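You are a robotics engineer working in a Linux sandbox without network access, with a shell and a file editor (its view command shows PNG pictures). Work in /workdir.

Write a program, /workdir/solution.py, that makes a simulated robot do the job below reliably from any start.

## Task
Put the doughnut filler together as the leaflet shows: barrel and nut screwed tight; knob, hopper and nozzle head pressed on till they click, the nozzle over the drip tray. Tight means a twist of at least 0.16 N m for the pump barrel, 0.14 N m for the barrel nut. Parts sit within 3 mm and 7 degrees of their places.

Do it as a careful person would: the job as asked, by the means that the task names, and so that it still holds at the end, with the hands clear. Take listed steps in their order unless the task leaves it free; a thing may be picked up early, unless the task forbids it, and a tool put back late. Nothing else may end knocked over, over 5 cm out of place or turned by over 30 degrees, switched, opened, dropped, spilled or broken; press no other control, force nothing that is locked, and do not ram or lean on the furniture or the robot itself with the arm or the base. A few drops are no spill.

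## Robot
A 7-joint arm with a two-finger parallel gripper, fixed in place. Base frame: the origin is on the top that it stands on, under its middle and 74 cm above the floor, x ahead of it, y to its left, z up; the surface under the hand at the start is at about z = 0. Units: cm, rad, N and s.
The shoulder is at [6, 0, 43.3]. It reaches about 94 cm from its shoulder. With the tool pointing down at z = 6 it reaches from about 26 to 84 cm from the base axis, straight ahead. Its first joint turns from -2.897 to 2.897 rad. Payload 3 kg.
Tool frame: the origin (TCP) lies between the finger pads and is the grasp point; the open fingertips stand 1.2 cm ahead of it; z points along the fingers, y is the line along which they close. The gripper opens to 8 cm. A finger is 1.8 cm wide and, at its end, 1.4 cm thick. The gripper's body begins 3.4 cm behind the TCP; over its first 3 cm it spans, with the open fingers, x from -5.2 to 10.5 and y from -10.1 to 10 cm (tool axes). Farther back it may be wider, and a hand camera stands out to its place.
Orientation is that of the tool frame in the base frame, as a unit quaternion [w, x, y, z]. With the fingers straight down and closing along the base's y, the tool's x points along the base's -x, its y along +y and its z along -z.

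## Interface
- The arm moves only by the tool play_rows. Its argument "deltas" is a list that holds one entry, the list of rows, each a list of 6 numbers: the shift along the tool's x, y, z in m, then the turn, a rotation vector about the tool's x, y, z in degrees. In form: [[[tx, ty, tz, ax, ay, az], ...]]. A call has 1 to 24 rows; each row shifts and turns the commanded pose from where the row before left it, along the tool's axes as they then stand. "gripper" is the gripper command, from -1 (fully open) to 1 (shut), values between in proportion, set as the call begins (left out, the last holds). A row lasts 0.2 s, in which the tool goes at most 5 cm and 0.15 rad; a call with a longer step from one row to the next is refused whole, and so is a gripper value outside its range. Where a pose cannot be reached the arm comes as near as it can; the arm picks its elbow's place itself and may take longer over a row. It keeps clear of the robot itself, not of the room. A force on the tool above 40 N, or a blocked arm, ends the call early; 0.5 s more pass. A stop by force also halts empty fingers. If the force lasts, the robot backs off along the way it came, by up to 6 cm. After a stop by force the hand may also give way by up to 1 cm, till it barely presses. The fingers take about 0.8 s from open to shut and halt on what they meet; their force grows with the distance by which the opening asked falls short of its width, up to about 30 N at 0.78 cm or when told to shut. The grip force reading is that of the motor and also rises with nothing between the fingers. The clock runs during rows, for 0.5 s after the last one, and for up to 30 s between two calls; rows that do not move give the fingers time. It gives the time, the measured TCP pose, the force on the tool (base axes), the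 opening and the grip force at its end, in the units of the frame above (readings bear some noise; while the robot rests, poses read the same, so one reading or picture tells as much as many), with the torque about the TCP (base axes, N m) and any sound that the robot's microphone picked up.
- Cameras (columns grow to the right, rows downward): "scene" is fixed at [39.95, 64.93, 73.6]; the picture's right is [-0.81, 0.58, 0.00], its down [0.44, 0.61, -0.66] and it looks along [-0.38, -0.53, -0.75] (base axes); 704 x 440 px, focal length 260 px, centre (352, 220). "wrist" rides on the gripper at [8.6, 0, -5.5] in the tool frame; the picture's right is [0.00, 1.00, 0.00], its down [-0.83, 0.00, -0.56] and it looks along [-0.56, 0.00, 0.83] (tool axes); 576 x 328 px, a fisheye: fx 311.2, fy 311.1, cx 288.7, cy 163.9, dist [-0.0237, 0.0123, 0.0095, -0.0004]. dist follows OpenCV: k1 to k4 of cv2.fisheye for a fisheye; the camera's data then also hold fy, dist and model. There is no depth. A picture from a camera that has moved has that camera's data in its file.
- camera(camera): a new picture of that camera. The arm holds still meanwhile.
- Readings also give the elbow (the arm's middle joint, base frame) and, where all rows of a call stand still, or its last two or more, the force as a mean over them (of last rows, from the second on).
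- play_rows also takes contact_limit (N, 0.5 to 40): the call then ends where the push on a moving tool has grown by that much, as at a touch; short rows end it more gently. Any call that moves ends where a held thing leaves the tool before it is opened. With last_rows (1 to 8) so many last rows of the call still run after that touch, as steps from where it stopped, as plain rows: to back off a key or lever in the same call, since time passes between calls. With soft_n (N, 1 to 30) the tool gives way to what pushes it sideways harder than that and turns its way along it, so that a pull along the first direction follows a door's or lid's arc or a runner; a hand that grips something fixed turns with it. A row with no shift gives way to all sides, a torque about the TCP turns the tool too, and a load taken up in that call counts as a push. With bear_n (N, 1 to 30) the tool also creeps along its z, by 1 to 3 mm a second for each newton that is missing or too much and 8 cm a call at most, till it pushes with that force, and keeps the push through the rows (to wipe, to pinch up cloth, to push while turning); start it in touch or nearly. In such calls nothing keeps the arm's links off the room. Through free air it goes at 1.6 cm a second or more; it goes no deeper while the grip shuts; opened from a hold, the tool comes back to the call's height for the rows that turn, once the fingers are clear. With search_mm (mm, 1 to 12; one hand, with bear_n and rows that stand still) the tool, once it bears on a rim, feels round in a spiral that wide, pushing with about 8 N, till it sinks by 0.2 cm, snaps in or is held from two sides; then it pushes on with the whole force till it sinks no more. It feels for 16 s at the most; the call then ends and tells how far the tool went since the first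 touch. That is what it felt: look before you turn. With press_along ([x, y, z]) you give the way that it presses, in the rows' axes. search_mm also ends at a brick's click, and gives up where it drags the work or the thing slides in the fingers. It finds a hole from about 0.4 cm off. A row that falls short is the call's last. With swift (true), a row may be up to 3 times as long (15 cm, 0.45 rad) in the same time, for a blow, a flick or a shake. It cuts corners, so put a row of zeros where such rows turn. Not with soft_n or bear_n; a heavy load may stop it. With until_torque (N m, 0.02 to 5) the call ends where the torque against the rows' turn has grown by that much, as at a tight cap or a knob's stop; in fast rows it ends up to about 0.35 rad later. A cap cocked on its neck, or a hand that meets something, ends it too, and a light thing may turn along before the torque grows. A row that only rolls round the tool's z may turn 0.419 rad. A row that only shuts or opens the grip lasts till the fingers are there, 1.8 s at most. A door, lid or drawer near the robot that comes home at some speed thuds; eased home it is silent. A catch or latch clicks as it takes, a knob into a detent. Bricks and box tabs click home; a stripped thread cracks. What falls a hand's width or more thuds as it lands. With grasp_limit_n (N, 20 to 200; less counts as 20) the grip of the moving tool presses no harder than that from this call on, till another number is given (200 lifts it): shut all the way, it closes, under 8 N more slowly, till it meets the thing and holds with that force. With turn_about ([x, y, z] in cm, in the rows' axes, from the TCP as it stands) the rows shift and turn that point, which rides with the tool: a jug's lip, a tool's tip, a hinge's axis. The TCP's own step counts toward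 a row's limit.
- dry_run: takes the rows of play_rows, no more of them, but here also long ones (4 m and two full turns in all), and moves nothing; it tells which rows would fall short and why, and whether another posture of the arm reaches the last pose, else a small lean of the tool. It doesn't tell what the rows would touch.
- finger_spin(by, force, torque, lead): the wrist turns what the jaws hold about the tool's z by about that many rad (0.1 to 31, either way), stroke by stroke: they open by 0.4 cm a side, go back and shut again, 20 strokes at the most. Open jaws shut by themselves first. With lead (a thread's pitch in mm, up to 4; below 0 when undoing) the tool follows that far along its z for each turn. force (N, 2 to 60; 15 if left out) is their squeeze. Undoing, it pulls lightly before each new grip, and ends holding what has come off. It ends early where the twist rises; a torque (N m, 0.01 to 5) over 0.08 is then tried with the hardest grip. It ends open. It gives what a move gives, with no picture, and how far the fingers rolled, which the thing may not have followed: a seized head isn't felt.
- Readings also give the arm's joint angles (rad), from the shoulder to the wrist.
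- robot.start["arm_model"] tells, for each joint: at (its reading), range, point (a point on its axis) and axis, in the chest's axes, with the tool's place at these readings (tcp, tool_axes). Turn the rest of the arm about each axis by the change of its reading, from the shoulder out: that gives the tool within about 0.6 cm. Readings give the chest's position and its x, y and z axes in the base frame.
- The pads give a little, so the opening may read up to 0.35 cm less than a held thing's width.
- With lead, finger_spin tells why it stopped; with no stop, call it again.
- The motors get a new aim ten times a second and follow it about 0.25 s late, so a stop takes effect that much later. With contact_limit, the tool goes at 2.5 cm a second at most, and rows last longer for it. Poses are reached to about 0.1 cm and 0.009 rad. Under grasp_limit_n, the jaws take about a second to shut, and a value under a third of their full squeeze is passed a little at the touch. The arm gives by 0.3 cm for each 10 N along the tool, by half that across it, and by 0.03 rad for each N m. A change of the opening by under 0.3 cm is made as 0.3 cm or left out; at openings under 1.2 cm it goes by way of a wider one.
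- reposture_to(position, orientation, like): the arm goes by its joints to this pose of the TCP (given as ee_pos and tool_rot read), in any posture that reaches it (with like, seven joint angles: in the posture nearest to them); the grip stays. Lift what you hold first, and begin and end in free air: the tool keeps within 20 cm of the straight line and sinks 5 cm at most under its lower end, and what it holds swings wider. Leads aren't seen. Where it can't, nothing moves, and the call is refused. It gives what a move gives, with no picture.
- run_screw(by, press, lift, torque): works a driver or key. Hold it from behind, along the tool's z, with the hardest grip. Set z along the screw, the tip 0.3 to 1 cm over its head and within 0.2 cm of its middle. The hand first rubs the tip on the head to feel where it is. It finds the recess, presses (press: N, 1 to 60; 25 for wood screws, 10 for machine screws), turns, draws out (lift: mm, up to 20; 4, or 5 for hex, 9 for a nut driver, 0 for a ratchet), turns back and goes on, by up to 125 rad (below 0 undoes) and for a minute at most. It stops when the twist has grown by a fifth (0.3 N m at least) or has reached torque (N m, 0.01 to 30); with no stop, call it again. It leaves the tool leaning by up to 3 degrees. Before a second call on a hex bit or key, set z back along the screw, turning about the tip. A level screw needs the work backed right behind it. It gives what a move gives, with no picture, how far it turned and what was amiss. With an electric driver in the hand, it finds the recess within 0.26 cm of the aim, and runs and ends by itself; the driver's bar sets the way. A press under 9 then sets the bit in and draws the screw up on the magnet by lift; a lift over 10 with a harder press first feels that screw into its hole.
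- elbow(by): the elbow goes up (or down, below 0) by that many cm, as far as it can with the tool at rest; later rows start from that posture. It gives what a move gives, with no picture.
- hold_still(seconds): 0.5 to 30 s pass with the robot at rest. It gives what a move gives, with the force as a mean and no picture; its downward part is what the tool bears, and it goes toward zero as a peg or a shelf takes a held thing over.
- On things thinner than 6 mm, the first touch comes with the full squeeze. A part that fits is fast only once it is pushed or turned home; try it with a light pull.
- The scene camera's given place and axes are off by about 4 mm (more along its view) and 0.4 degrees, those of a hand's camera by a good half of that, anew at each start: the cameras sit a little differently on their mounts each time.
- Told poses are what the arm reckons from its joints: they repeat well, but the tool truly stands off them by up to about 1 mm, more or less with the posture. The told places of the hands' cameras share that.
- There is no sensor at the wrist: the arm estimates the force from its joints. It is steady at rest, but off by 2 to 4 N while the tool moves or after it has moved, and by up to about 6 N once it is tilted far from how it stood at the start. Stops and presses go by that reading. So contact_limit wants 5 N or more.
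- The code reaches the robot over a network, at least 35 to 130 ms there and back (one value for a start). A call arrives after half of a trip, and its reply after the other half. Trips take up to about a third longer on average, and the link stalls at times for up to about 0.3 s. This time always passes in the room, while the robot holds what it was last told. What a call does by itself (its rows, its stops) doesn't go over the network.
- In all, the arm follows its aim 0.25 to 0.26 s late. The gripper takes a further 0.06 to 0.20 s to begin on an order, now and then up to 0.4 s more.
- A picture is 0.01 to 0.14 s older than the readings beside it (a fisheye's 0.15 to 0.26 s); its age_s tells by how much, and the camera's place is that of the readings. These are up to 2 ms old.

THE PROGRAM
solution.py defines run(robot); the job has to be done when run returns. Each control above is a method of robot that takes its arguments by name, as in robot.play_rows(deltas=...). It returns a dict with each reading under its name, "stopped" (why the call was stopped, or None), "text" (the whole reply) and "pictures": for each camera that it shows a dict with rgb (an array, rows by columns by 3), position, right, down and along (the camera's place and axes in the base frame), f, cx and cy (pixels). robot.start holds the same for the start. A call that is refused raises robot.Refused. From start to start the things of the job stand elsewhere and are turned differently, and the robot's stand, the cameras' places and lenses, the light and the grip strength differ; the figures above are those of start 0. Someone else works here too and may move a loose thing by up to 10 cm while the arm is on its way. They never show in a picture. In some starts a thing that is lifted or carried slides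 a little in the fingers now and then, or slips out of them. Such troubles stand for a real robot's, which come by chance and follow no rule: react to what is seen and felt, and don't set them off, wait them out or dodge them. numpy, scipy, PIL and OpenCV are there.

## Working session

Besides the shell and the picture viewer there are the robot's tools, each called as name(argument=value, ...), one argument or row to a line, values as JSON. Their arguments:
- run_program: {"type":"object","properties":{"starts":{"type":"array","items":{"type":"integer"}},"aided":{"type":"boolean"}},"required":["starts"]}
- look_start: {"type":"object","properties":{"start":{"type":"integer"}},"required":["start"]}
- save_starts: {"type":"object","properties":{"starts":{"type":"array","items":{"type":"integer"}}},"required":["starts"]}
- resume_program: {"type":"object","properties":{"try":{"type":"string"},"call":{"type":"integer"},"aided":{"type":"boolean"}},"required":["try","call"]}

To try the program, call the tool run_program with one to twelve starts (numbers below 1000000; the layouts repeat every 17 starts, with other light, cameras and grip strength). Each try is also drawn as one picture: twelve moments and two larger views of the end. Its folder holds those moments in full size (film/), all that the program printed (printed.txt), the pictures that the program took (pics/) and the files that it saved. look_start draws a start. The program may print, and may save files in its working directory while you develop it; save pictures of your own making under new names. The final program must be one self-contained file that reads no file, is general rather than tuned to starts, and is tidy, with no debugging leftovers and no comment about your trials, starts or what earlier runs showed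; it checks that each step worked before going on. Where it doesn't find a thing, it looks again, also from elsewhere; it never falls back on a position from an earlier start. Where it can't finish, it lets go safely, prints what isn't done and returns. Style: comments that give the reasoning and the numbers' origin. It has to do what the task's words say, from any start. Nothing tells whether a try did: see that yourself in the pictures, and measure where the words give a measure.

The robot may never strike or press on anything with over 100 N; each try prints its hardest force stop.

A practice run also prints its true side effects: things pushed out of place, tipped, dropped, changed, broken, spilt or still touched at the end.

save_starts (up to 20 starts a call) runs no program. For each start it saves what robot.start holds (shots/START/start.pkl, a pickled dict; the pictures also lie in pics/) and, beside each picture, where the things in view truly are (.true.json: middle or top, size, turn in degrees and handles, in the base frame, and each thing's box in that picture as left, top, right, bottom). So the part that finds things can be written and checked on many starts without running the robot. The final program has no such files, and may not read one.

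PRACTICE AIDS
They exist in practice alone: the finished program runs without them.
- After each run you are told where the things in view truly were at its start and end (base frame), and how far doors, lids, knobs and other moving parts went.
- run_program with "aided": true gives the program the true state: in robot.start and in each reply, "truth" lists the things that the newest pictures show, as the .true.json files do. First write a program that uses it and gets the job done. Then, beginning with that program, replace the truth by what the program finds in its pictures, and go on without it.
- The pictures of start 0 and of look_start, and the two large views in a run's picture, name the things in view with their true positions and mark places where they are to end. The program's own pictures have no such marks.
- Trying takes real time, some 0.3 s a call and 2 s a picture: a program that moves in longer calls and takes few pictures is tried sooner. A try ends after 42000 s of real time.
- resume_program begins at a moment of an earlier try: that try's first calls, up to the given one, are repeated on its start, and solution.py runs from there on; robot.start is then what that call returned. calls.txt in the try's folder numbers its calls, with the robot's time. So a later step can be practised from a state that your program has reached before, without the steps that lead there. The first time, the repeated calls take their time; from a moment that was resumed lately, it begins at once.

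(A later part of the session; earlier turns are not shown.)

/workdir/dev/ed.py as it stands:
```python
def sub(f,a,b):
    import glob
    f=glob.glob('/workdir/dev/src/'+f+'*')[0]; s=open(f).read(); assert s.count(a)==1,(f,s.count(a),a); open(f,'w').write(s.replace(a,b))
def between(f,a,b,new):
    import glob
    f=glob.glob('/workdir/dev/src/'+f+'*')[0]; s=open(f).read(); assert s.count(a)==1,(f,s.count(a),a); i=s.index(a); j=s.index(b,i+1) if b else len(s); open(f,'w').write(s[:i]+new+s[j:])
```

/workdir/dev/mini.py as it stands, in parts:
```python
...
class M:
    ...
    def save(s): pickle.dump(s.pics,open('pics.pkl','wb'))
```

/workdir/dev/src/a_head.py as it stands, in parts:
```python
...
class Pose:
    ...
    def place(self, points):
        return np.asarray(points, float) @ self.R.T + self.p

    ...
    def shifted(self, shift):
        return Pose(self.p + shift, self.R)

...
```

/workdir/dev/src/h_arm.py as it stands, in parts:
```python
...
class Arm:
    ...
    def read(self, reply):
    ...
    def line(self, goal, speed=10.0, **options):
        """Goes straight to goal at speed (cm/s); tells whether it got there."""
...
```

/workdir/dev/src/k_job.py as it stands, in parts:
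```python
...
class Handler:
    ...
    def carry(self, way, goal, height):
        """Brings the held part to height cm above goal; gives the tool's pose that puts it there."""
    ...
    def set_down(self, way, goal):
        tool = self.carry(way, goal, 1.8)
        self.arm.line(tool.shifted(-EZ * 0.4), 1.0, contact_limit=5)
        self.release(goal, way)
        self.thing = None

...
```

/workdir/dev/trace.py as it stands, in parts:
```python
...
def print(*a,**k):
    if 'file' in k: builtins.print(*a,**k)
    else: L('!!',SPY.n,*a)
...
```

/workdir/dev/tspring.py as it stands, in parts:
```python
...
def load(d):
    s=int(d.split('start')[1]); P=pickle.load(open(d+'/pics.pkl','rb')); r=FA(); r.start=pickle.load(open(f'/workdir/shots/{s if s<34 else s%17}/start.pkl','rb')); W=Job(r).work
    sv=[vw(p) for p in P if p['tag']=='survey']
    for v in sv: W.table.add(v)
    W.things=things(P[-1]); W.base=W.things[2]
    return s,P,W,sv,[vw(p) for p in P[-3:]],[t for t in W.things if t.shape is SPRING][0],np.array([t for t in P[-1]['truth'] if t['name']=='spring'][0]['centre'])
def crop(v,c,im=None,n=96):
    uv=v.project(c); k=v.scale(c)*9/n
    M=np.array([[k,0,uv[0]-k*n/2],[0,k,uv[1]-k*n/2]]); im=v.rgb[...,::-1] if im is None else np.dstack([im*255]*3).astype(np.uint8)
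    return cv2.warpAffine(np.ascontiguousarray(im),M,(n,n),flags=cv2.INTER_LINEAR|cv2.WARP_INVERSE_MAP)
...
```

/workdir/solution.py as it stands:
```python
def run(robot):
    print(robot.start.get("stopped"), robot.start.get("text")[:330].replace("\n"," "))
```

```bash
cd /workdir && rm -f a.png; python3 -c "
from PIL import Image
im=Image.open('runs/059_start408/film.png'); im=im.crop((0,600,1280,1000)); im.save('a.png')"; ./cl 059_start408 740 900; cat dev/src/j_grip.py
```

```text
[740]R1.9 c R1.8 c R1.8 c R2.3 c R1.5 c [750]R2.2 c R1.5 c R2.6 R1.4 c R1.8 R1.7 c [760]R2.2 c R2.6 R2.2 c R2.5 R1.6 c R2.0 R2.3 [770]c R5.8 R2.2 R2.2 c R3.3 R1.7 c R2.3 R2.5 [780]c p31.0 p0.9 R3.5 R1.3 c R2.6 R2.1 R2.2 c [790]R2.9 R2.8 p1.0 p0.8 R2.7 R1.8 c R2.5 R2.1 R2.1 [800]c R2.7 R3.0 c R2.3 R1.0 c R2.7 R2.4 c [810]R33.0 R3.0 R1.3 c R2.4 R2.3 R2.4 c R2.4 R3.8 [820]c R34.0 R3.8 c R1.6 c R1.7 c R1.7 c [830]R1.9 c R1.7 c R1.8 c R2.3 c R2.2 c [840]R1.4 c R1.5 c R2.5 R1.4 c R1.8 R1.7 c [850]R2.2 c R2.5 R1.3 c R1.8 R1.4 c R2.0 R2.3 [860]c R5.1 R2.9 R2.3 c R2.5 R1.7 c R2.9 R2.5 [870]c p31.0 p0.8 R3.4 R1.4 c R3.2 R2.1 R2.1 c [880]R2.8 R3.8 c R2.3 c R1.8 R2.5 c R33.0 R3.0 [890]R1.3 c R3.5 R3.7 c R2.6 R3.7 c R34.0 R3.8 [900]c
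# ------------------------------------------------------------ choosing grips

# The tool's pose is in the part's frame. In a tight place the open jaws are set askew or to one
# side, and push the part into line as they shut.
Grip = namedtuple("Grip", "cost tool width opening lean skew aside")
Plan = namedtuple("Plan", "cost grip pick place goal")
NO_PLAN = Plan(np.inf, None, None, None, None)
PAD = 0.9       # half the side of a finger pad, whose middle lies 0.3 cm ahead of the TCP


def grips(shape, tips, sides=(), frames=(Pose(),), reluctance=0.0):
    """Grips across a part, from above with the fingertips down at the height tips.

    A fallen part is taken at one of the heights sides, by a hand that leans further from its axis.
    The jaws close along the y of each of the frames.
    """
    # Each: cost, lean, shift of the pads away from the axis, their height, skew.
    holds = [(2.5 * abs(lean) + 6 * up, lean, 0.0, tips + up + PAD * (np.cos(lean) + abs(np.sin(lean))), 0.0)
             for lean in np.radians([0, 10, -10, 20, -20, 30, -30, -37, -41, -46]) for up in (0.0, 0.35)]
    if sides and not shape.symmetric:       # the same from below, for a part that is upside down
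        holds += [(cost + 7, np.pi - lean, 0.0, shape.height - height, 0.0) for cost, lean, _, height, _ in holds[::2]]
    # Gripping with the pads' far corners keeps them off the table beside a thin part.
    holds += [(1 + 2.5 * abs(lean) + back + rank + 8 * abs(skew), lean, np.sign(lean) * back, height, skew)
              for lean in np.radians([35, 43, 50, 58, 70, 90, -58, -70, -90, 110, -110, 122, -122, 135, -135, 180])
              for rank, height in enumerate(sides) for back in (0.0, 0.6)
              for skew in ((0.0, 0.7, -0.7) if shape in (VALVE, BARREL, SPRING, PISTON) else (0.0,))]
    found = []
    for (cost, lean, back, height, skew), frame in product(holds, frames):
        tool = frame @ Pose([-back, 0, height], hand_axes(0, lean)) @ Pose([0, 0, -0.3])
        points = tool.local(shape.cloud)
        between = points[(np.abs(points - [0, 0, 0.3]) < [PAD, 3, PAD]).all(1), 1]
        width = max(np.ptp(between), 0.3) if len(between) else 8.0      # the hopper's wall is 3 mm thick
        span = width / np.cos(skew) + 2 * PAD * abs(np.tan(skew))
        if span < 7 and min(body_gaps(points).min(), box_gaps(points, finger_boxes(width + 0.9)).min()) > 0.25:
            settings = [(0.0, min(8.0, span + 1.8), 0.0), (2.0, span + 0.9, 0.0)]
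            if shape is not HOPPER and not skew and (shape.height < 2 or 0.9 < abs(lean) < 2.2):    # cannot topple
                settings += [(6.0, 8.0, side * (3.4 - span / 2)) for side in (1, -1)]
            found += [Grip(reluctance + cost + extra, tool, width, opening, lean, skew, aside)
                      for extra, opening, aside in settings]
    return found


def end_to_end(tips, height):
    """A way to hold a lying part by two faces round this height, for want of room across it."""
    return tips, [], [Pose(EZ * height, turn(EZ * np.pi / 2) @ turn(EX * roll)) for roll in (np.pi / 2, -np.pi / 2)], 4


BESIDE_SPOUT = [Pose(R=turn(EZ * sign * yaw))
                for yaw in np.radians([90, 68, 112, 47, 133, 20, 160]) for sign in (1, -1)]
ON_SPOUT = [Pose([0, -3.6, 3.6], turn(EY * roll) @ turn(EZ * yaw))
            for roll, yaw in product([np.pi / 2, -np.pi / 2], repeat=2)]
# The hopper is held by its wall. Its neck and the nozzle's spout serve to lift them out of a bad place.
GRIPS = {shape: sorted([grip for way in ways for grip in grips(shape, *way)], key=lambda grip: grip.cost)
         for shape, *ways in [
             (VALVE, (2.45, [3.3, 2.6, 0.8]), end_to_end(-0.5, 1.8)),
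             (SEAL, (0.17, [0.45])),
             (BARREL, (6.0, [6.8, 3.5, 8.0, 0.6])),
             (SPRING, (3.6, [4.3, 2.5]), end_to_end(-0.8, 2.55)),
             (PISTON, (5.6, [6.6, 4.0, 1.0]), end_to_end(0.83, 0.97)),
             (NUT, (0.25, [0.8]), end_to_end(0.8, 0.8)),
             (DOSE, (0.2, [0.6]), end_to_end(-0.5, 0.6)),
             (KNOB, (1.0, [1.9]), end_to_end(-0.3, 1.45)),
             (HOPPER, (9.0, [9.8], [Pose(EY * 4.9), Pose(EY * -4.9)]), (0.4, [1.3], [Pose()], 6)),
             (NOZZLE, (2.0, [2.6, 1.4], BESIDE_SPOUT), (-PAD, [], ON_SPOUT, 12)),
             (LID, (1.5,))]}


def goes_on(shape, grip):
    """Whether a part held so can go onto the filler."""
    if grip.skew or grip.aside:     # its place in the fingers is then not known well enough
        return False
    if shape is NUT:        # in any other grip the palm would land on the piston rod
        return -0.85 < grip.lean < -0.7
    return shape not in (VALVE, SPRING, PISTON) or grip.tool.p[2] > 3       # their lower ends go into holes


def turned_about(pose, axis, point):
    return [pose.turned(turn(axis * angle), point) for angle in np.arange(24) * np.pi / 12]


def lookalikes(shape, pose):
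    """The poses of a round part that differ only by a turn about its axis; two have their y level."""
    if not shape.round:
        return [pose]
    if 0.01 < pose.tilt < np.pi - 0.01:
        level = unit(np.cross(EZ, pose.axis))
        pose = Pose(pose.p, np.stack([np.cross(level, pose.axis), level, pose.axis], 1))
    poses = turned_about(pose, pose.axis, pose.p)
    if shape.symmetric:
        poses += [p @ Pose(2 * shape.middle, turn(EY * np.pi)) for p in poses]
    return poses


def best_approach(room, tools, width, least, held=None, limit=np.inf, entry=EZ):
    best = NO_APPROACH
    for tool in tools:
        if tool.axis[2] < -0.3:
            way = room.approach(tool, width, least, held, min(limit, best.cost), entry)
            best = way if way.cost < best.cost else best
    return best


def pick_approach(shape, room, poses, grip, limit):
    tools = [pose @ grip.tool @ Pose(EY * grip.aside) for pose in poses]
    if grip.skew or grip.aside:
        tools = [tool.turned(turn(EZ * grip.skew), tool.p) for tool in tools if abs(tool.R[2, 1]) < 0.1]
    entry = poses[0].axis if grip.width < 0.5 else EZ       # a wall is reached through the mouth
    return best_approach(room, tools, grip.opening, 4, Held(shape, grip.tool.inverse), limit, entry)


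def pick_cost(thing, room, limit=np.inf):
    """How hard it is to take hold of a part at all, up to a limit."""
    least, starts = limit, lookalikes(thing.shape, thing.pose)
    for grip in GRIPS[thing.shape]:
        if grip.cost < least:
            least = min(least, grip.cost + pick_approach(thing.shape, room, starts, grip, least - grip.cost).cost)
    return least


def plan_move(shape, room, pose, goal_room, goals, least, limit=np.inf):
    """The cheapest way to take a part from pose to one of the goals, going least cm straight down."""
    best, starts = NO_PLAN, lookalikes(shape, pose)
    for grip in GRIPS[shape]:
        left = min(limit, best.cost) - grip.cost
        if left <= 0:
            break
        if goal_room.work is not None and not goes_on(shape, grip):
            continue
        held = Held(shape, grip.tool.inverse)
        pick = pick_approach(shape, room, starts, grip, left)
        if pick.cost < left:
            tools = [p @ grip.tool for p in goals]
            place = best_approach(goal_room, tools, grip.width + 1, least, held, left - pick.cost)
            if pick.cost + place.cost < left:
                best = Plan(grip.cost + pick.cost + place.cost, grip, pick, place, place.tool @ held.pose)
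    return best


# For pushing, the hand may be turned any way and lean by up to 40 degrees to any side.
PUSHING = [turn(heading(side) * lean) @ hand_axes(yaw) for lean, step in ((0.0, 7.0), (0.35, 1.0), (0.7, 0.6))
           for side in spaced(0, 2 * np.pi, step) for yaw in spaced(0, 2 * np.pi, 0.4)]


def plan_push(thing, room, whole_room):
    """How the shut fingers can slide a part to where it is easier to grip: their way down, and their stroke.

    The whole room has the part in it, the other has not.
    """
    points, tips = thing.pose.place(thing.shape.cloud), np.vstack(box_corners(finger_boxes(0)))
    foot = np.array([*thing.middle[:2], points[:, 2].min()])
    core = 0.6 * points + 0.4 * thing.middle    # the part may graze things, but not run into them
    least, best = np.inf, (NO_APPROACH, None)
    for length, way in product((4, 8, 14), heading(spaced(0, 2 * np.pi, 0.2))):
        track = core + way * np.arange(1, length + 2)[:, None, None]
        if (room.tree.query(track)[0].min() < 0.2 or room.table.room(track[-1]).min() < 6
                or room.ground(track).max() > foot[2] + 0.3):
            continue
        cost = 0.3 * length + pick_cost(Thing(thing.shape, thing.pose.shifted(way * length)), room, least)
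        # The fingertips reach 1.7 cm from their middle. They come down 0.8 cm short of anything
        # in their lane, but may slide past or over all except the part's bulk.
        ahead, beside = (points - foot) @ way, np.abs((points - foot) @ np.cross(EZ, way))
        first, bulk = ahead[beside < 1.7].min(), ahead[(beside < 0.4) & (points[:, 2] > thing.middle[2])].min()
        start, stroke = foot + way * (first - 2.5), way * (bulk - first + 1 + length)
        start[2] = max(foot[2], room.ground(start)) + 0.25
        for R in PUSHING:
            if cost < least:
                tool = Pose(start - 1.2 * R[:, 2] * [1, 1, 0] - EZ * (tips @ R[2]).min(), R)
                down = whole_room.approach(tool, 0, 4, limit=least - cost)
                if down.cost < least - cost and all(room.approach(tool.shifted(stroke * share), 0, 4, limit=10).tool
                                                    for share in (1, 0.6, 0.3)):
                    least, best = cost + down.cost, (down, stroke)
    return best
```

View /workdir/a.png

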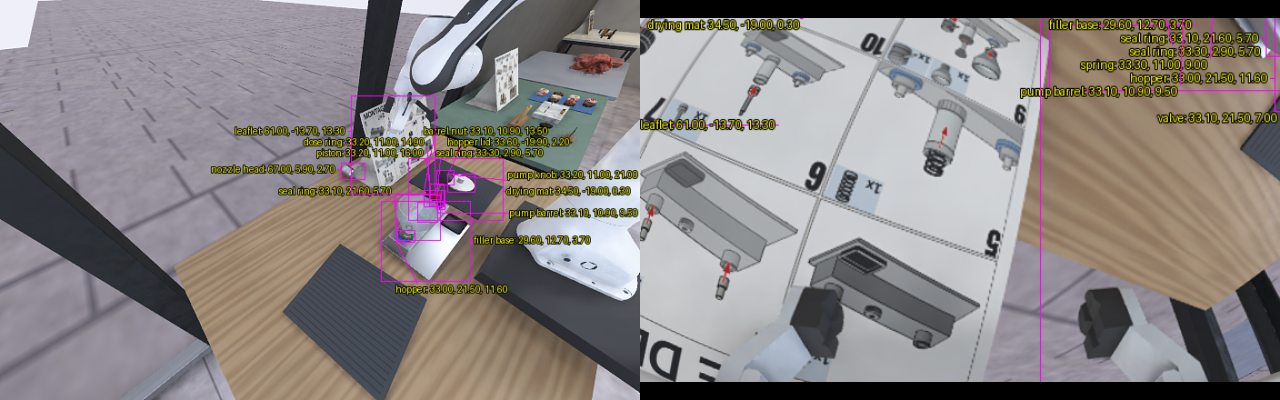

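```bash
cd /workdir && ls runs/059_start408/film; ls runs/059_start408/pics | tail -4; ./cl 059_start408 640 740; cat dev/src/i_place.py
```

```text
00_0s.png
01_50s.png
02_155s.png
03_248s.png
04_391s.png
05_602s.png
06_974s.png
07_1205s.png
08_1501s.png
09_1874s.png
10_2611s.png
11_2928s.png
994_wrist.json
994_wrist.png
997_wrist.json
997_wrist.png
[640]R2.7 R1.1 c R1.6 R4.2 c p2.6 R3.3 c p4.4 [650]c p1.9 p1.2 c p2.1 R6.5 c p1.1 p4.6 p1.0 [660]p1.3 R3.0 c R5.0 c p2.6 R2.8 p1.6 p3.7 p1.4 [670]p1.0 R2.5 R1.7 c R2.4 c R5.8 R1.4 c R2.8 [680]R1.6 c R4.4 c R2.6 c p11.0 R6.3 c p4.4 [690]c p1.9 p1.6 c p2.1 R1.7 c p1.3 p1.0 p3.5 [700]R2.6 R1.2 c R2.4 R2.1 R2.2 c R4.8 R1.3 c [710]R2.6 R1.4 c R1.9 c R32.2 R1.7 c R2.2 c [720]R3.5 c R32.9 R2.9 R1.5 c R2.6 R3.7 c R4.4 [730]c R34.0 R3.8 c R1.6 c R1.9 c R1.9 c [740]R1.9
# ------------------------------------------------------------ looking round

# Scores of a fit: bare table and wrong things stay under LIKELY, a clear sight is above SURE.
LIKELY, SURE = 0.33, 0.5
# Shares of a shape's edges: an empty place shows less than BARE, a thing in good contrast more than SEEN.
BARE, SEEN = 0.3, 0.42


class Workplace:
    """What is known of the things on the table, and the looking that finds it out."""

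    def __init__(self, arm):
        self.arm = arm
        self.table = Table(View(arm.robot.start["pictures"]["scene"]), arm.pose.p)
        # Big and plain things come first: what they cover cannot then be taken for a small one.
        self.things = [Thing(STAND, Pose(), loose=False)]
        self.things += [Thing(shape, loose=False) for shape in (LEAFLET, BASE, MAT, MAT)]
        self.things += [Thing(shape) for shape in (LID, HOPPER, BARREL, SEAL, SEAL, DOSE, NOZZLE, PISTON,
                                                   NUT, KNOB, VALVE, VALVE, SPRING)]
        self.base, self.fitted = self.things[2], []

    def loose(self):
        return [t for t in self.things if t.loose]

    def known(self, *without):
        return [t for t in self.things if t.pose and t not in without]

    def room(self, *without, work=None):
        return Room(self.arm, self.table, self.known(*without), work)

    def search(self, views, thing):
        """A search among the other things; mats and what lies on them do not rule each other out."""
        others = [t for t in self.known(thing) if t.shape is not MAT or thing.shape is MAT]
        return Search(views, self.table, [(t.shape, t.pose) for t in others])

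    def survey(self):
        """Pictures of the whole table from two arcs, with the hand above the leaflet's 27 cm."""
        arm, views = self.arm, []
        foot = arm.kinematics.shoulder * [1, 1, 0]
        inner, outer = ([35], -0.5, range(-90, 91, 30)), (range(62, 45, -2), -0.25, range(100, -101, -20))
        for radii, pitch, angles in (inner, outer):
            across = self.table.pose.R[:, self.table.half.argmin()]
            ahead = bearing(across * np.sign(across @ (self.table.pose.p - foot)))
            for yaw in ahead + np.radians(angles):
                room = self.room()
                for radius in radii:
                    tool = Pose(foot + heading(yaw) * radius + EZ * 32, hand_axes(yaw, pitch))
                    approach = room.approach(tool, arm.width, 0)
                    if approach.cost < 1:
                        arm.travel(room, approach)
                        views.append(arm.look())
                        self.table.add(views[-1])
                        break
        return views

    def look_at(self, thing, target, earlier=(), pitches=(0.15, -0.15, -0.45)):
        """A clear, close picture of a point of a thing, from another side than the earlier ones."""
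        arm, room, options = self.arm, self.room(), []
        others = self.room(thing)
        for rank, pitch in enumerate(pitches):
            for yaw in spaced(0, 2 * np.pi, 0.35):
                tool = Pose(R=hand_axes(yaw, pitch))
                camera = tool @ arm.camera
                tool = tool.shifted(target - camera.p)
                nearest = max(18, (room.lowest(tool) - room.safe_height) / camera.axis[2])
                sight = others.tree.query(target - camera.axis * np.arange(2.5, nearest)[:, None])[0].min()
                alike = sum(ramp(angle_between(camera.axis, unit(target - v.camera.p)), 0.8, 0) for v in earlier)
                options += [(0.5 * rank + 3 * ramp(sight, 2.0, 0.7) + 4 * alike + extra / 6,
                             tool.shifted(-camera.axis * (nearest + extra))) for extra in (0, 6, 12)]
        best, least = None, np.inf
        for cost, tool in sorted(options, key=lambda option: option[0]):
            approach = room.approach(tool, arm.width, 0, limit=least - cost)
            if approach.tool:
                cost += approach.cost + 0.3 * np.abs(approach.posture - arm.joints).max()
                if cost < least:
                    best, least = approach, cost
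        if best is None:
            raise OutOfReach(f"the {thing.shape.name} cannot be looked at from anywhere")
        arm.travel(room, best)
        return arm.look()

    def identify(self, things, views):
        """Looks for these things all over the table; gives those that it is not sure of."""
        doubtful = []
        for thing in things:
            thing.pose = None
        for thing in things:
            found = self.search(views, thing).find(thing.shape)
            thing.pose, *thing.leads = [f.pose for f in found if f.score >= found[0].score / 2] or [None]
            if not found or found[0].score < SURE:
                doubtful.append(thing)
        return doubtful

    def take_stock(self):
        self.arm.rise(max(0, 32 - self.arm.aim.p[2]))
        self.arm.mount = Pose()
        views = self.survey()
        self.identify([t for t in self.things if t.shape in (LEAFLET, BASE, MAT)], views)
        if not self.base.pose:
            raise Trouble("the filler base is nowhere to be seen")
        self.measure_base()
        for view in views:
            view.camera = view.camera @ self.arm.mount
        for thing in self.identify(self.loose(), views):
            self.locate(thing)

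    def move_base(self, pose):
        shift = pose @ self.base.pose.inverse
        for thing in [self.base, *self.fitted]:
            thing.pose = shift @ thing.pose

    def measure_base(self):
        """Fits the base and the camera's true place on the hand: views from all sides must agree."""
        base, views = self.base, []
        for i in range(6):
            port = base.pose.place((INLET, PUMP, OUTLET)[i % 3])
            views.append(self.look_at(base, port, views, (0.2, -0.1) if i % 2 else (-0.3, 0)))
            views[-1].screens = self.fitted
        for reach in (0.8, 0.3):
            flat = Pose(base.pose.p * [1, 1, 0], turn(EZ * bearing(base.pose.R[:, 0])))
            sighting = Sighting(BASE, flat, views, [0.5, 0.5, 0.005, 1e-4, 1e-4, 0.03])
            (pose,), error = fit_together([sighting], reach, [0.3] * 3 + [0.005] * 3)
            self.move_base(pose)
            self.arm.mount = self.arm.mount @ error
            for view in views:
                view.camera = view.camera @ error

    def check_base(self):
        """Makes sure that the base has not been moved; else finds and measures it anew."""
        base, views = self.base, []
        if not base.pose:
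            return
        for port in (INLET, OUTLET):
            views.append(self.look_at(base, base.pose.place(port), views))
        if not self.shows(views, base, 0.2):
            found = self.search(self.survey(), base).find(BASE, base.pose.p, 15)
            if not found:
                raise Trouble("the filler base is nowhere to be seen")
            self.move_base(found[0].pose)
            self.measure_base()

    def check_round(self, point):
        """Finds anew those parts that have left their places and may now be in the way at a point."""
        for thing in self.loose():
            if not thing.pose or thing.astray or thing.middle[2] > thing.shape.reach + 1:
                continue    # not at rest on the table, so it is sought in its own turn
            # The hand is 10 cm wide to each side, and a part may have been moved by as much.
            near = np.linalg.norm((thing.middle - point)[:2]) < 20 + thing.shape.reach
            if near and not self.shows([self.look_at(thing, thing.middle)], thing, 1.0):
                self.locate(thing)

    def settled(self, shape, pose, views):
        """The pose fitted anew; a part that all but stands upright on the ground is known to stand flat."""
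        ground = self.room().ground(pose.place(shape.cloud[shape.cloud[:, 2] == 0]))
        height = min(set(ground), key=lambda z: abs(z - pose.p[2]))
        if pose.tilt > 0.06 or abs(height - pose.p[2]) > 0.5:
            return fit(shape, pose, views, [0.2, 0.2, 0.1, 0.03, 0.03, 0.1], 0.2)
        flat = Pose([*pose.place(shape.middle)[:2], height], swing(pose.axis, EZ) @ pose.R)
        return fit(shape, flat, views, [0.2, 0.2, 0.002, 1e-4, 1e-4, 0.1], 0.2)

    def inspect(self, thing, guess, again=True):
        """The part's best fit in close pictures of a place, taken from three sides."""
        shape, views = thing.shape, []
        target = guess.place(shape.middle)
        try:
            for _ in range(3):
                views.append(self.look_at(thing, target, views))
        except OutOfReach:
            if len(views) < 2:
                return Found(0.0, None)
        search = self.search(views, thing)
        found = [search.refine(shape, guess), *search.find(shape, target, 2 + shape.reach / 3)]
        if max(f.score for f in found) < SURE:
            found += search.find(shape, target, 14)
        # In doubt a part is upright; but an upright nut's few edges also match one that is upside down.
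        favoured = -EZ if shape is NUT else EZ
        best = max(found, key=lambda f: f.score + 0.05 * (angle_between(f.pose.axis, favoured) < 0.35))
        if thing.astray and best.score < SURE:
            match = edge_match(shape, best.pose, views) if best.score > LIKELY else 0
            odd = EdgeSearch(views, self.known(thing)).find(shape, target, 12)
            best = odd if odd.score > max(SURE, match) else best
        if again and np.linalg.norm(best.pose.place(shape.middle) - target) > 3 and best.score > LIKELY / 2:
            closer = self.inspect(thing, best.pose, again=False)
            if closer.pose:
                return closer
        return Found(best.score, self.settled(shape, best.pose, views))

    def locate(self, thing):
        """Finds a part exactly: where it was last seen, else at other likely places, else anywhere.

        A faint match is believed only after a new look round has shown no better one.
        """
        best = Found(0.0, None)
        for anew in (False, True):
            if anew or not thing.pose:
                self.identify(self.loose(), self.survey())
            guesses, visited = [thing.pose, *thing.leads], []
            if thing.astray and not anew:
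                guesses += [self.base.pose @ Pose([x, 0, 3]) for x in (-6.5, 6.5)]
            if anew and thing.shape.colour == "black":      # from afar it hardly shows on a mat
                guesses[2:2] = [t.pose @ Pose([x, 0, 0.5]) for t in self.known() if t.shape is MAT for x in (-6, 6)]
            for guess in filter(None, guesses):
                place = guess.place(thing.shape.middle)
                unseen = all(np.linalg.norm(place - p) > 5 for p in visited)
                if unseen and best.score < SURE and len(visited) < (7 if anew else 4):
                    visited.append(place)
                    best = max(best, self.inspect(thing, guess), key=lambda f: f.score)
            thing.leads = []
            if best.score > (LIKELY if anew else (LIKELY + SURE) / 2):
                thing.pose, thing.astray = best.pose, False
                return
        raise Trouble("it is nowhere to be seen")

    def shows(self, views, thing, within=0.4, least=SEEN):
        """Whether the views show a thing within so many cm of where it is thought to be."""
        arm, shape = self.arm, thing.shape
        in_hand = [Thing(arm.held.shape, arm.pose @ arm.held.pose)] if arm.held else []
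        for view in views:
            view.screens = [t for t in self.known(thing) if t.shape is not MAT] + in_hand
        if share_in_sight(shape, thing.pose, views) < 0.5:
            return True     # hidden from here, so nothing speaks against it
        pose = fit(shape, thing.pose, views, [0.3, 0.3, 0.01, 0.003, 0.003, 0.02], 0.4)
        return edge_match(shape, pose, views) > least and pose.gap(thing.pose)[0] < within

    def sight_on(self, thing, seat, highest):
        """How well two pictures show a part on the upright line through its seat, and how high."""
        views = []
        for _ in range(2):
            views.append(self.look_at(thing, seat.place(1.5 * thing.shape.middle), views))
            views[-1].screens = [self.base, *self.fitted]
        return fit_height(thing.shape, seat, views, -0.2, highest)
```

```bash
cd /workdir && rm -f a.png; python3 -c "
from PIL import Image
import json,glob
d='runs/059_start408/pics/'
ns=[688,696,702,706,709,712]
im=Image.new('RGB',(432*3,246*2))
for i,n in enumerate(ns):
    f=glob.glob(d+'%03d_wrist.png'%n)
    if not f: print('none',n); continue
    j=json.load(open(f[0][:-3]+'json')); print(n,[round(x) for x in j['position']],[round(x,1) for x in j['along']])
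    im.paste(Image.open(f[0]).resize((432,246)),(432*(i%3),246*(i//3)))
im.save('a.png')"
```

```text
none 688
none 696
none 702
706 [44, 54, 29] [-0.5, -0.2, -0.8]
none 709
none 712
```

View /workdir/a.png

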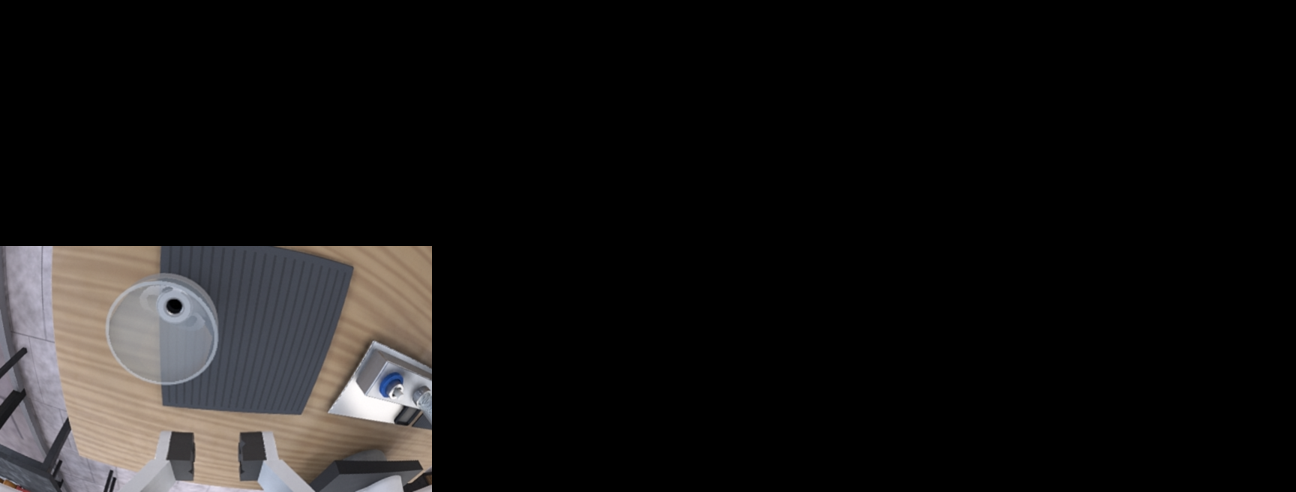

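```bash
cd /workdir && cat > pv <<'E'
#!/usr/bin/env python3
"""pv RUN call... : pictures by call number -> a.png"""
import sys,glob,json,os
from PIL import Image
d=sorted(glob.glob('/workdir/runs/'+sys.argv[1]+'*'))[-1]
cs=[int(l.split()[0]) for l in open(d+'/calls.txt') if l.split()[3]=='camera']
fs=sorted(glob.glob(d+'/pics/*_wrist.png'),key=lambda f:int(os.path.basename(f).split('_')[0]))
print(len(cs),len(fs)); fs=fs[len(fs)-len(cs):]
ns=[int(x) for x in sys.argv[2:]]; im=Image.new('RGB',(432*min(3,len(ns)),246*((len(ns)+2)//3)))
for i,n in enumerate(ns):
    f=fs[cs.index(n)]; j=json.load(open(f[:-3]+'json')); print(n,[round(x) for x in j['position']],[round(x,1) for x in j['along']])
    im.paste(Image.open(f).resize((432,246)),(432*(i%3),246*(i//3)))
if os.path.exists('/workdir/a.png'): os.remove('/workdir/a.png')
im.save('/workdir/a.png')
E
chmod +x pv; ./pv 059_start408 688 696 712 714 717 719 785 789 795
```

```text
385 386
688 [39, 4, 24] [0.1, -0.2, -1.0]
696 [45, 23, 23] [0.2, -0.3, -0.9]
712 [67, 18, 18] [-0.7, 0.1, -0.7]
714 [61, 32, 18] [-0.4, -0.5, -0.7]
717 [56, -9, 18] [-0.6, 0.3, -0.7]
719 [37, -15, 18] [0.2, 0.6, -0.7]
785 [30, 21, 29] [0.1, 0.0, -1.0]
789 [29, -9, 18] [0.2, 0.6, -0.7]Traceback (most recent call last):
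  File "/workdir/./pv", line 11, in <module>
    f=fs[cs.index(n)]; j=json.load(open(f[:-3]+'json')); print(n,[round(x) for x in j['position']],[round(x,1) for x in j['along']])
         ~~~~~~~~^^^
ValueError: 795 is not in list
```

View /workdir/a.png

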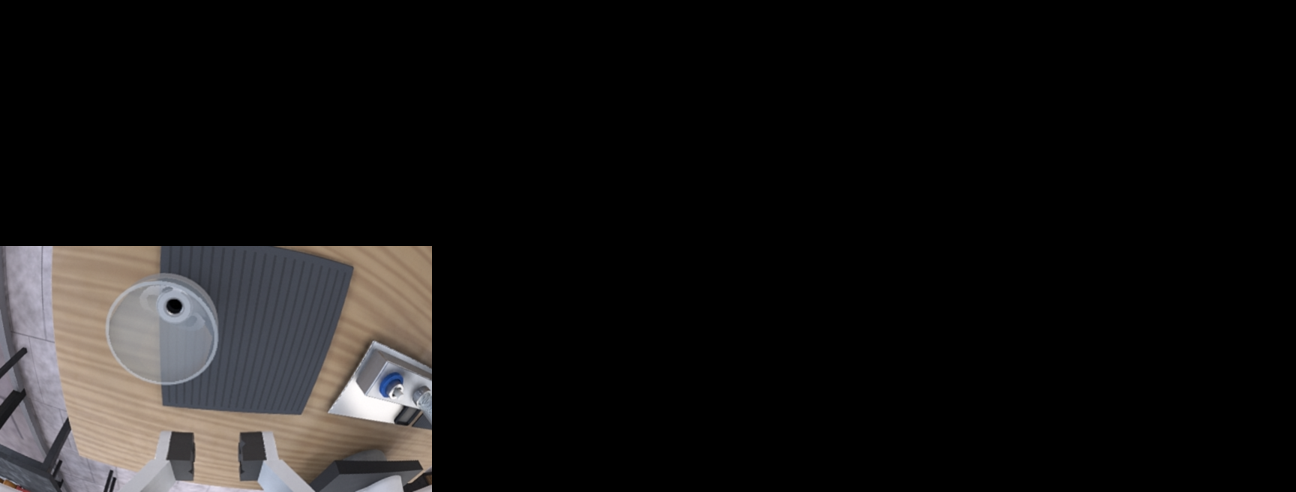

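```bash
cd /workdir && rm -f a.png; ./pv 059_start408 688 696 712 758 796 800
```

```text
385 386
688 [39, 4, 24] [0.1, -0.2, -1.0]
696 [45, 23, 23] [0.2, -0.3, -0.9]
712 [67, 18, 18] [-0.7, 0.1, -0.7]Traceback (most recent call last):
  File "/workdir/./pv", line 11, in <module>
    f=fs[cs.index(n)]; j=json.load(open(f[:-3]+'json')); print(n,[round(x) for x in j['position']],[round(x,1) for x in j['along']])
         ~~~~~~~~^^^
ValueError: 758 is not in list
```

View /workdir/a.png

```text
The path /workdir/a.png does not exist. Please provide a valid path.
```

```bash
cd /workdir && sed -i 's/f=fs\[cs.index(n)\]/n=min(cs,key=lambda c:abs(c-n)); f=fs[cs.index(n)]/' pv; ./pv 059_start408 688 696 712 759 796 800
```

```text
385 386
688 [39, 4, 24] [0.1, -0.2, -1.0]
696 [45, 23, 23] [0.2, -0.3, -0.9]
712 [67, 18, 18] [-0.7, 0.1, -0.7]
759 [56, -18, 39] [0.3, -0.1, -0.9]
796 [30, 21, 29] [0.1, 0.0, -1.0]
800 [29, -9, 18] [0.2, 0.6, -0.7]
```

View /workdir/a.png

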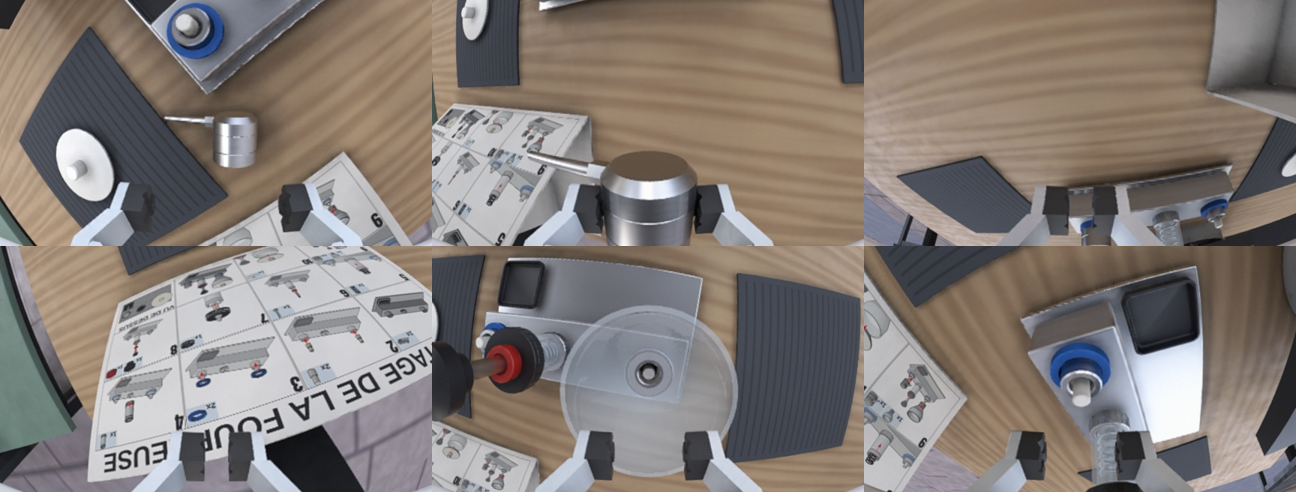

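```bash
cd /workdir && ./cl 059_start403 195 290; echo; ./cl 059_start403 375 560
```

```text
R1.7 c p12.7 R1.2 c [200]p4.5 c p1.1 p4.0 R3.9 c R4.1 c R3.9 R2.8 [210]R2.5 c R1.9 c R2.1 c R4.7 R4.0 c R4.1 [220]R2.3 R2.5 R2.5 c R2.1 R2.6 c R3.8 R2.6 R2.5 [230]R2.5 c R3.5 R1.9 c R2.6 c R2.2 R2.2 c [240]R3.0 R4.3 R4.2 c p11.4 R3.1 R2.4 R1.8 c p4.5 [250]c p1.9 p1.3 c p2.1 R2.2 R2.6 c p2.0 p3.4 [260]R1.4 c p2.0 p1.2 p1.0 p1.8 R2.5 R1.9 R1.9 c [270]R4.1 c R3.0 c R1.9 c R1.7 c R2.2 c [280]R2.3 c R2.3 c R3.1 c R4.0 c p4.1 R4.1 [290]R1.4

p0.9 R2.7 R5.8 c R2.2 [380]c R2.5 c R2.2 c R2.8 c p2.1 R3.3 c [390]p4.2 c p1.8 p1.7 c p2.0 R2.1 R1.3 c p1.0 [400]p4.6 p1.0 p1.1 R1.3 c R5.0 c R5.3 c R1.9 [410]c R4.8 c p6.0 R4.7 R1.7 c p1.1 c p1.8 [420]p1.2 c p1.2 R4.1 R2.7 p1.1 p0.9 R5.6 c R1.7 [430]c R2.8 c R2.1 c R4.4 c R4.0 c R2.3 [440]c R1.9 c p2.8 R2.5 c p4.3 c p1.9 p1.2 [450]c p1.8 R1.4 R2.0 p1.0 p0.8 R2.6 c R2.2 c [460]R3.6 c R2.9 R1.2 c R1.8 c R2.2 c R3.1 [470]c R1.6 c R2.3 c R2.1 c p3.1 R6.2 R1.2 [480]c p4.2 c p1.8 p1.2 c p1.6 p1.0 p2.7 R5.4 [490]R1.3 c R2.2 c R2.9 c R2.9 R1.3 c R1.8 [500]c R2.3 c R3.3 c p3.1 R2.5 c p4.3 c [510]p1.8 p1.0 c p2.0 R2.0 R4.3 c p1.9 p2.9 p1.2 [520]p1.8 R3.5 R1.1 c R2.4 c R5.1 c p2.0 R2.1 [530]c p4.3 c p2.0 p1.2 c p1.2 p1.0 p2.6 R1.4 [540]R4.4 c R1.6 c R3.0 c R2.1 R2.3 c R2.5 [550]c R2.2 c R3.7 c p2.5 R3.3 c p4.3 c [560]p1.9
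```

```bash
cd /workdir && cat runs/0[3-6]*/log.txt runs/04[89]*/printed.txt runs/05*/printed.txt 2>/dev/null | grep -E "slipped out|no longer in the fingers" | sed -E 's/^!! [0-9]+ //; s/:.*//' | sort | uniq -c | sort -rn | tr '\n' ';'; echo; for d in runs/0[3-6]*; do n=$(cat $d/log.txt $d/printed.txt 2>/dev/null | grep -cE "slipped out"); [ $n -ge 3 ] && echo $d $(cat $d/log.txt $d/printed.txt 2>/dev/null | grep -E "slipped out" | sed -E 's/^!! [0-9]+ //; s/:.*//; s/.* //' | tr '\n' ' '); done; ls -d runs/0[3-6]* | wc -l; ./pv 059_start403 421 450 485 512 535 562
```

```text
     25 seal ring;     10 piston;      8 hopper;      7 nozzle head;      7 hopper lid;      6 spring;      5 pump barrel;      4 valve;      2 it slipped out of the fingers;      2 dose ring;      1 pump knob;
runs/033_start42 ring ring ring ring
runs/034_start42 ring ring ring
runs/035_start38 ring ring ring
runs/042_start106 spring spring spring
runs/042_start114 barrel piston piston hopper
runs/049_start208 valve valve lid
runs/051_start211 ring spring head
runs/059_start403 barrel piston piston piston piston
runs/059_start408 head barrel head
122
255 256
421 [36, -14, 12] [0.1, 0.1, -1.0]
450 [47, -21, 3] [-0.3, 0.8, -0.5]
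485 [46, -11, 12] [0.0, 0.2, -1.0]
512 [44, -26, 3] [0.1, 0.9, -0.5]
535 [42, -8, 16] [0.2, -0.1, -1.0]
562 [58, -13, 10] [-0.8, 0.2, -0.6]
```

View /workdir/a.png

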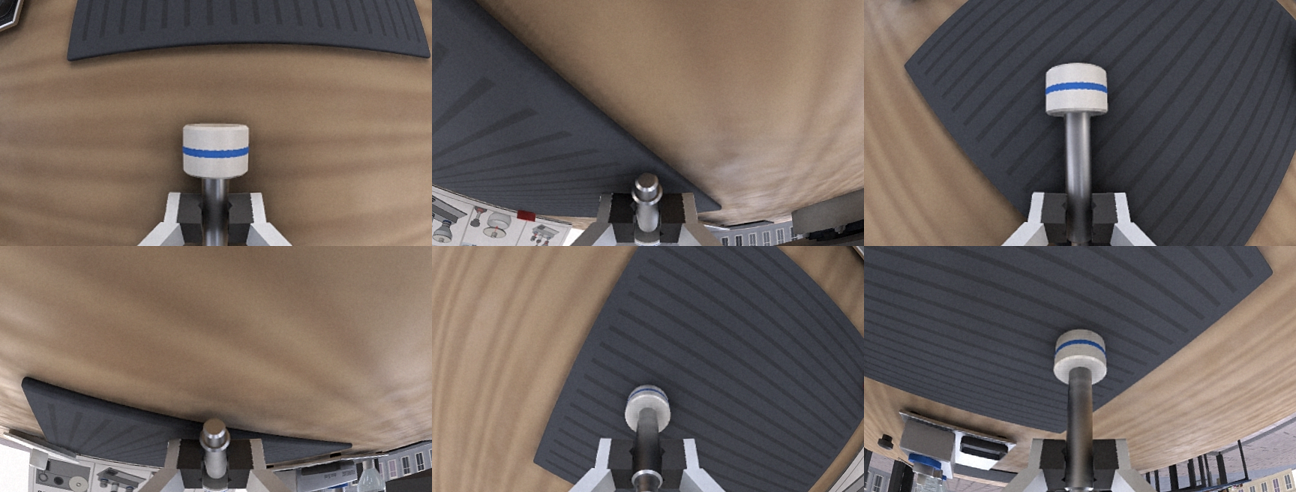

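```bash
cd /workdir && rm -f a.png; ./pv 059_start403 248 253 257 261 269 273
```

```text
255 256
248 [17, -6, 25] [-0.2, 0.1, -1.0]
253 [18, -6, 12] [-0.2, 0.1, -1.0]
257 [51, -11, 25] [-0.1, 0.1, -1.0]
261 [51, -11, 25] [-0.1, 0.2, -1.0]
269 [12, 24, 18] [0.7, 0.1, -0.7]
273 [68, -21, 18] [0.0, 0.7, -0.7]
```

View /workdir/a.png

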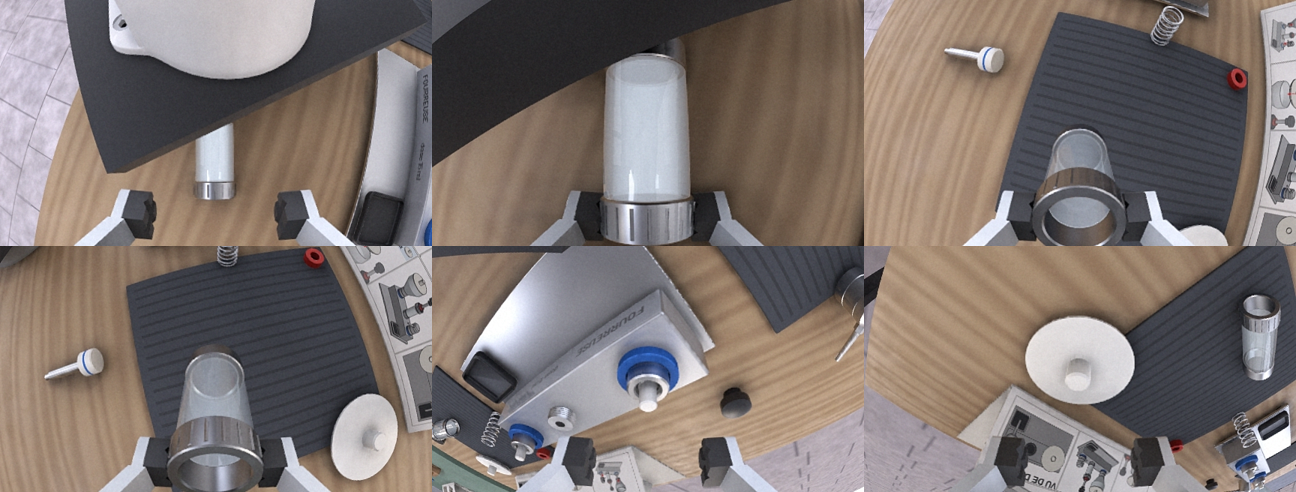

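```bash
cd /workdir && python3 - <<'E'
exec(open('dev/ed.py').read())
sub('k','''        tool = self.carry(way, goal, 1.8)
        self.arm.line(tool.shifted(-EZ * 0.4), 1.0, contact_limit=5)
''','''        """Lowers the held part till it touches, slowly from where it would if it had swung round in the fingers."""
        arm = self.arm
        points = goal.place(arm.held.shape.cloud) - way.tool.p
        swung = np.linalg.norm(points, axis=1).max() + points[:, 2].min()
        tool = self.carry(way, goal, min(1.8 + swung, way.top.p[2] - way.tool.p[2]))
        if arm.line(tool.shifted(EZ * 1.2), contact_limit=10):
            arm.line(tool.shifted(-EZ * 0.4), 1.0, contact_limit=5)
''')
E
cat dev/x_res.py; sed -n '/^class Table/,/^class Search/p' dev/src/f_find.py; printf 'def run(robot):\n    print(robot.start.get("stopped"), robot.start.get("text")[130:520].replace("\\n"," "))\n    robot.camera(camera="scene"); robot.camera(camera="wrist")\n' > solution.py
```

```text
def job(r):
    r.step=-1
    r.start=dict(r.start); r.start['pictures']={c:r.r.camera(camera=c)['pictures'][c] for c in('scene','wrist')}
    _ti=Table.__init__; Table.__init__=lambda s,v,h:_ti(s,v,np.array(FREE))
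    try:
        J=Job(r); W=J.work; arm=J.arm
        arm.rise(max(0,32-arm.aim.p[2])); views=W.survey()
        W.identify([t for t in W.things if t.shape in (LEAFLET,BASE,MAT)],views)
        for st in STEPS[:DONE]:
            t=[t for t in W.loose() if t.shape is st.shape][0]; t.pose=J.seat(st); t.loose=False; W.fitted.append(t)
        W.measure_base()
        for v in views: v.camera=v.camera@arm.mount
        W.identify(W.loose(),views)
        after(Handler,'push_free',lambda s,o,t:L('  pushed',SPY.n))
        for st in STEPS[DONE:]:
            t=[t for t in W.loose() if t.shape is st.shape][0]
            if not J.persist(t.shape.name,J.fit_part,st,t,tries=4): break
        L('END',len(W.fitted))
    except Exception: L('CRASH',traceback.format_exc()[-900:])
class Table:
    """The rectangle round the wood that the views show at z = 0."""

    def __init__(self, view, hand):
        self.points = grid([-65, -110], [125, 110], 1.0)    # all that the arm reaches, and a little more
        self.wood = np.linalg.norm((self.points - hand)[..., :2], axis=-1) < 6      # the hand starts over it
        self.add(view)

    def add(self, view):
        self.wood |= sample(view.colours["wood"] * view.open, view.project(self.points)) > 0.6
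        wood = cv2.morphologyEx(self.wood.astype(np.uint8), cv2.MORPH_OPEN, np.ones((3, 3)))
        count, labels, stats, _ = cv2.connectedComponentsWithStats(grown(wood, 5))     # things cut it apart
        if count < 2:
            raise Trouble("no table is in sight")
        top = self.points[(labels == 1 + np.argmax(stats[1:, cv2.CC_STAT_AREA])) & (wood > 0)]
        self.enclose(top)
        # Other brown things in the room leave specks along the edge: the outermost hundredth is left out.
        local = self.pose.local(top)[:, :2]
        low, high = np.percentile(local, [1, 99], axis=0)
        self.enclose(top[((local >= low) & (local <= high)).all(1)])

    def enclose(self, points):
        middle, size, degrees = cv2.minAreaRect(points[:, :2].astype(np.float32))
        self.pose, self.half = Pose([*middle, 0], turn(EZ * np.radians(degrees))), np.array(size) / 2 + 0.5
        self.border = divided(self.pose.place(np.array([[1, 1, 0], [1, -1, 0], [-1, -1, 0], [-1, 1, 0]])
                                              * [*(self.half - 1.5), 0]), 30)

    def room(self, points):
        """How far inside the table's edge the points are."""
        return (self.half - np.abs(self.pose.local(points)[..., :2])).min(-1)


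class Search:
```

resume_program(
  try="059_start408",
  call=791,
)

```text
start 408: the program ran to its end; ended at 1566 s after 2 calls; force stops 0; side effects: filler nozzle on the floor; picture: runs/065_start408/film.png
truly, at the start (base frame, cm): filler base middle [29.6, 12.7, 3.7], turned -89.0 degrees; valve middle [44.1, 26.5, 1.8], turned -100.0 degrees; seal ring middle [35.6, 40.0, 1.0], turned 20.0 degrees; valve middle [43.8, 0.7, 1.8], turned 179.0 degrees; seal ring middle [19.8, 51.6, 1.0], turned -80.0 degrees; hopper lid middle [33.6, -19.9, 2.2], turned -157.0 degrees; spring middle [16.1, -27.4, 2.6], turned 137.0 degrees; piston middle [23.7, -26.2, 5.0], turned 27.0 degrees; dose ring middle [16.4, 9.0, 0.6], turned -38.0 degrees; hopper middle [34.2, 56.0, 6.0], turned -93.0 degrees; nozzle head middle [43.1, 14.7, 2.3], turned 166.0 degrees; pump barrel middle [46.7, -9.8, 2.4], turned -22.0 degrees; barrel nut middle [32.3, -37.9, 0.8], turned -85.0 degrees; pump knob middle [50.6, 17.0, 1.5], turned -158.0 degrees; leaflet middle [61.4, -14.0, 13.3], turned -90.0 degrees; drying mat middle [34.5, -19.0, 0.3], turned -90.0 degrees
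truly, at the end (base frame, cm): filler base middle [29.6, 12.7, 3.7], turned -89.0 degrees; seal ring middle [33.1, 21.6, 5.7], turned -100.0 degrees; seal ring middle [33.3, 2.9, 5.7], turned -140.0 degrees; hopper lid middle [33.6, -19.9, 2.2], turned -157.0 degrees; spring middle [33.2, 11.1, 9.0], turned -127.0 degrees; piston middle [33.3, 11.0, 16.0], turned 104.0 degrees; dose ring middle [33.4, 11.1, 14.7], turned -27.0 degrees; hopper middle [33.0, 21.6, 11.6], turned 11.0 degrees; pump barrel middle [45.2, -9.7, 2.5], turned -113.0 degrees; barrel nut middle [33.4, 11.0, 13.3], turned -110.0 degrees; pump knob middle [33.3, 11.0, 21.0], turned 158.0 degrees; leaflet middle [61.4, -14.0, 13.3], turned -90.0 degrees; drying mat middle [34.5, -19.0, 0.3], turned -90.0 degrees
None , -0.02, -0.05] width: 2.25 grasp_force: 0.1 joint angles: [0.269, 0.583, -0.051, 2.096, -0.269, 0.412, 1.349] elbow: [29.49, 5.98, 65.19] chest position: [-0.01, -0.01, 43.29] chest axes: [[1.0, 0.0, 0.0], [0.0, 1.0, 0.0], [0.0, 0.0, 1.0]]
```

```bash
cd /workdir && rm -f a.png; ./pv 059_start408 774 777 780 803 806 809
```

```text
385 386
774 [56, 21, 23] [0.4, -0.5, -0.7]
777 [49, 10, 23] [0.7, -0.1, -0.7]
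780 [60, 28, 27] [0.2, -0.6, -0.7]
803 [55, 23, 23] [0.4, -0.5, -0.7]
806 [48, 11, 23] [0.7, -0.1, -0.7]
809 [60, 26, 23] [0.2, -0.6, -0.7]
```

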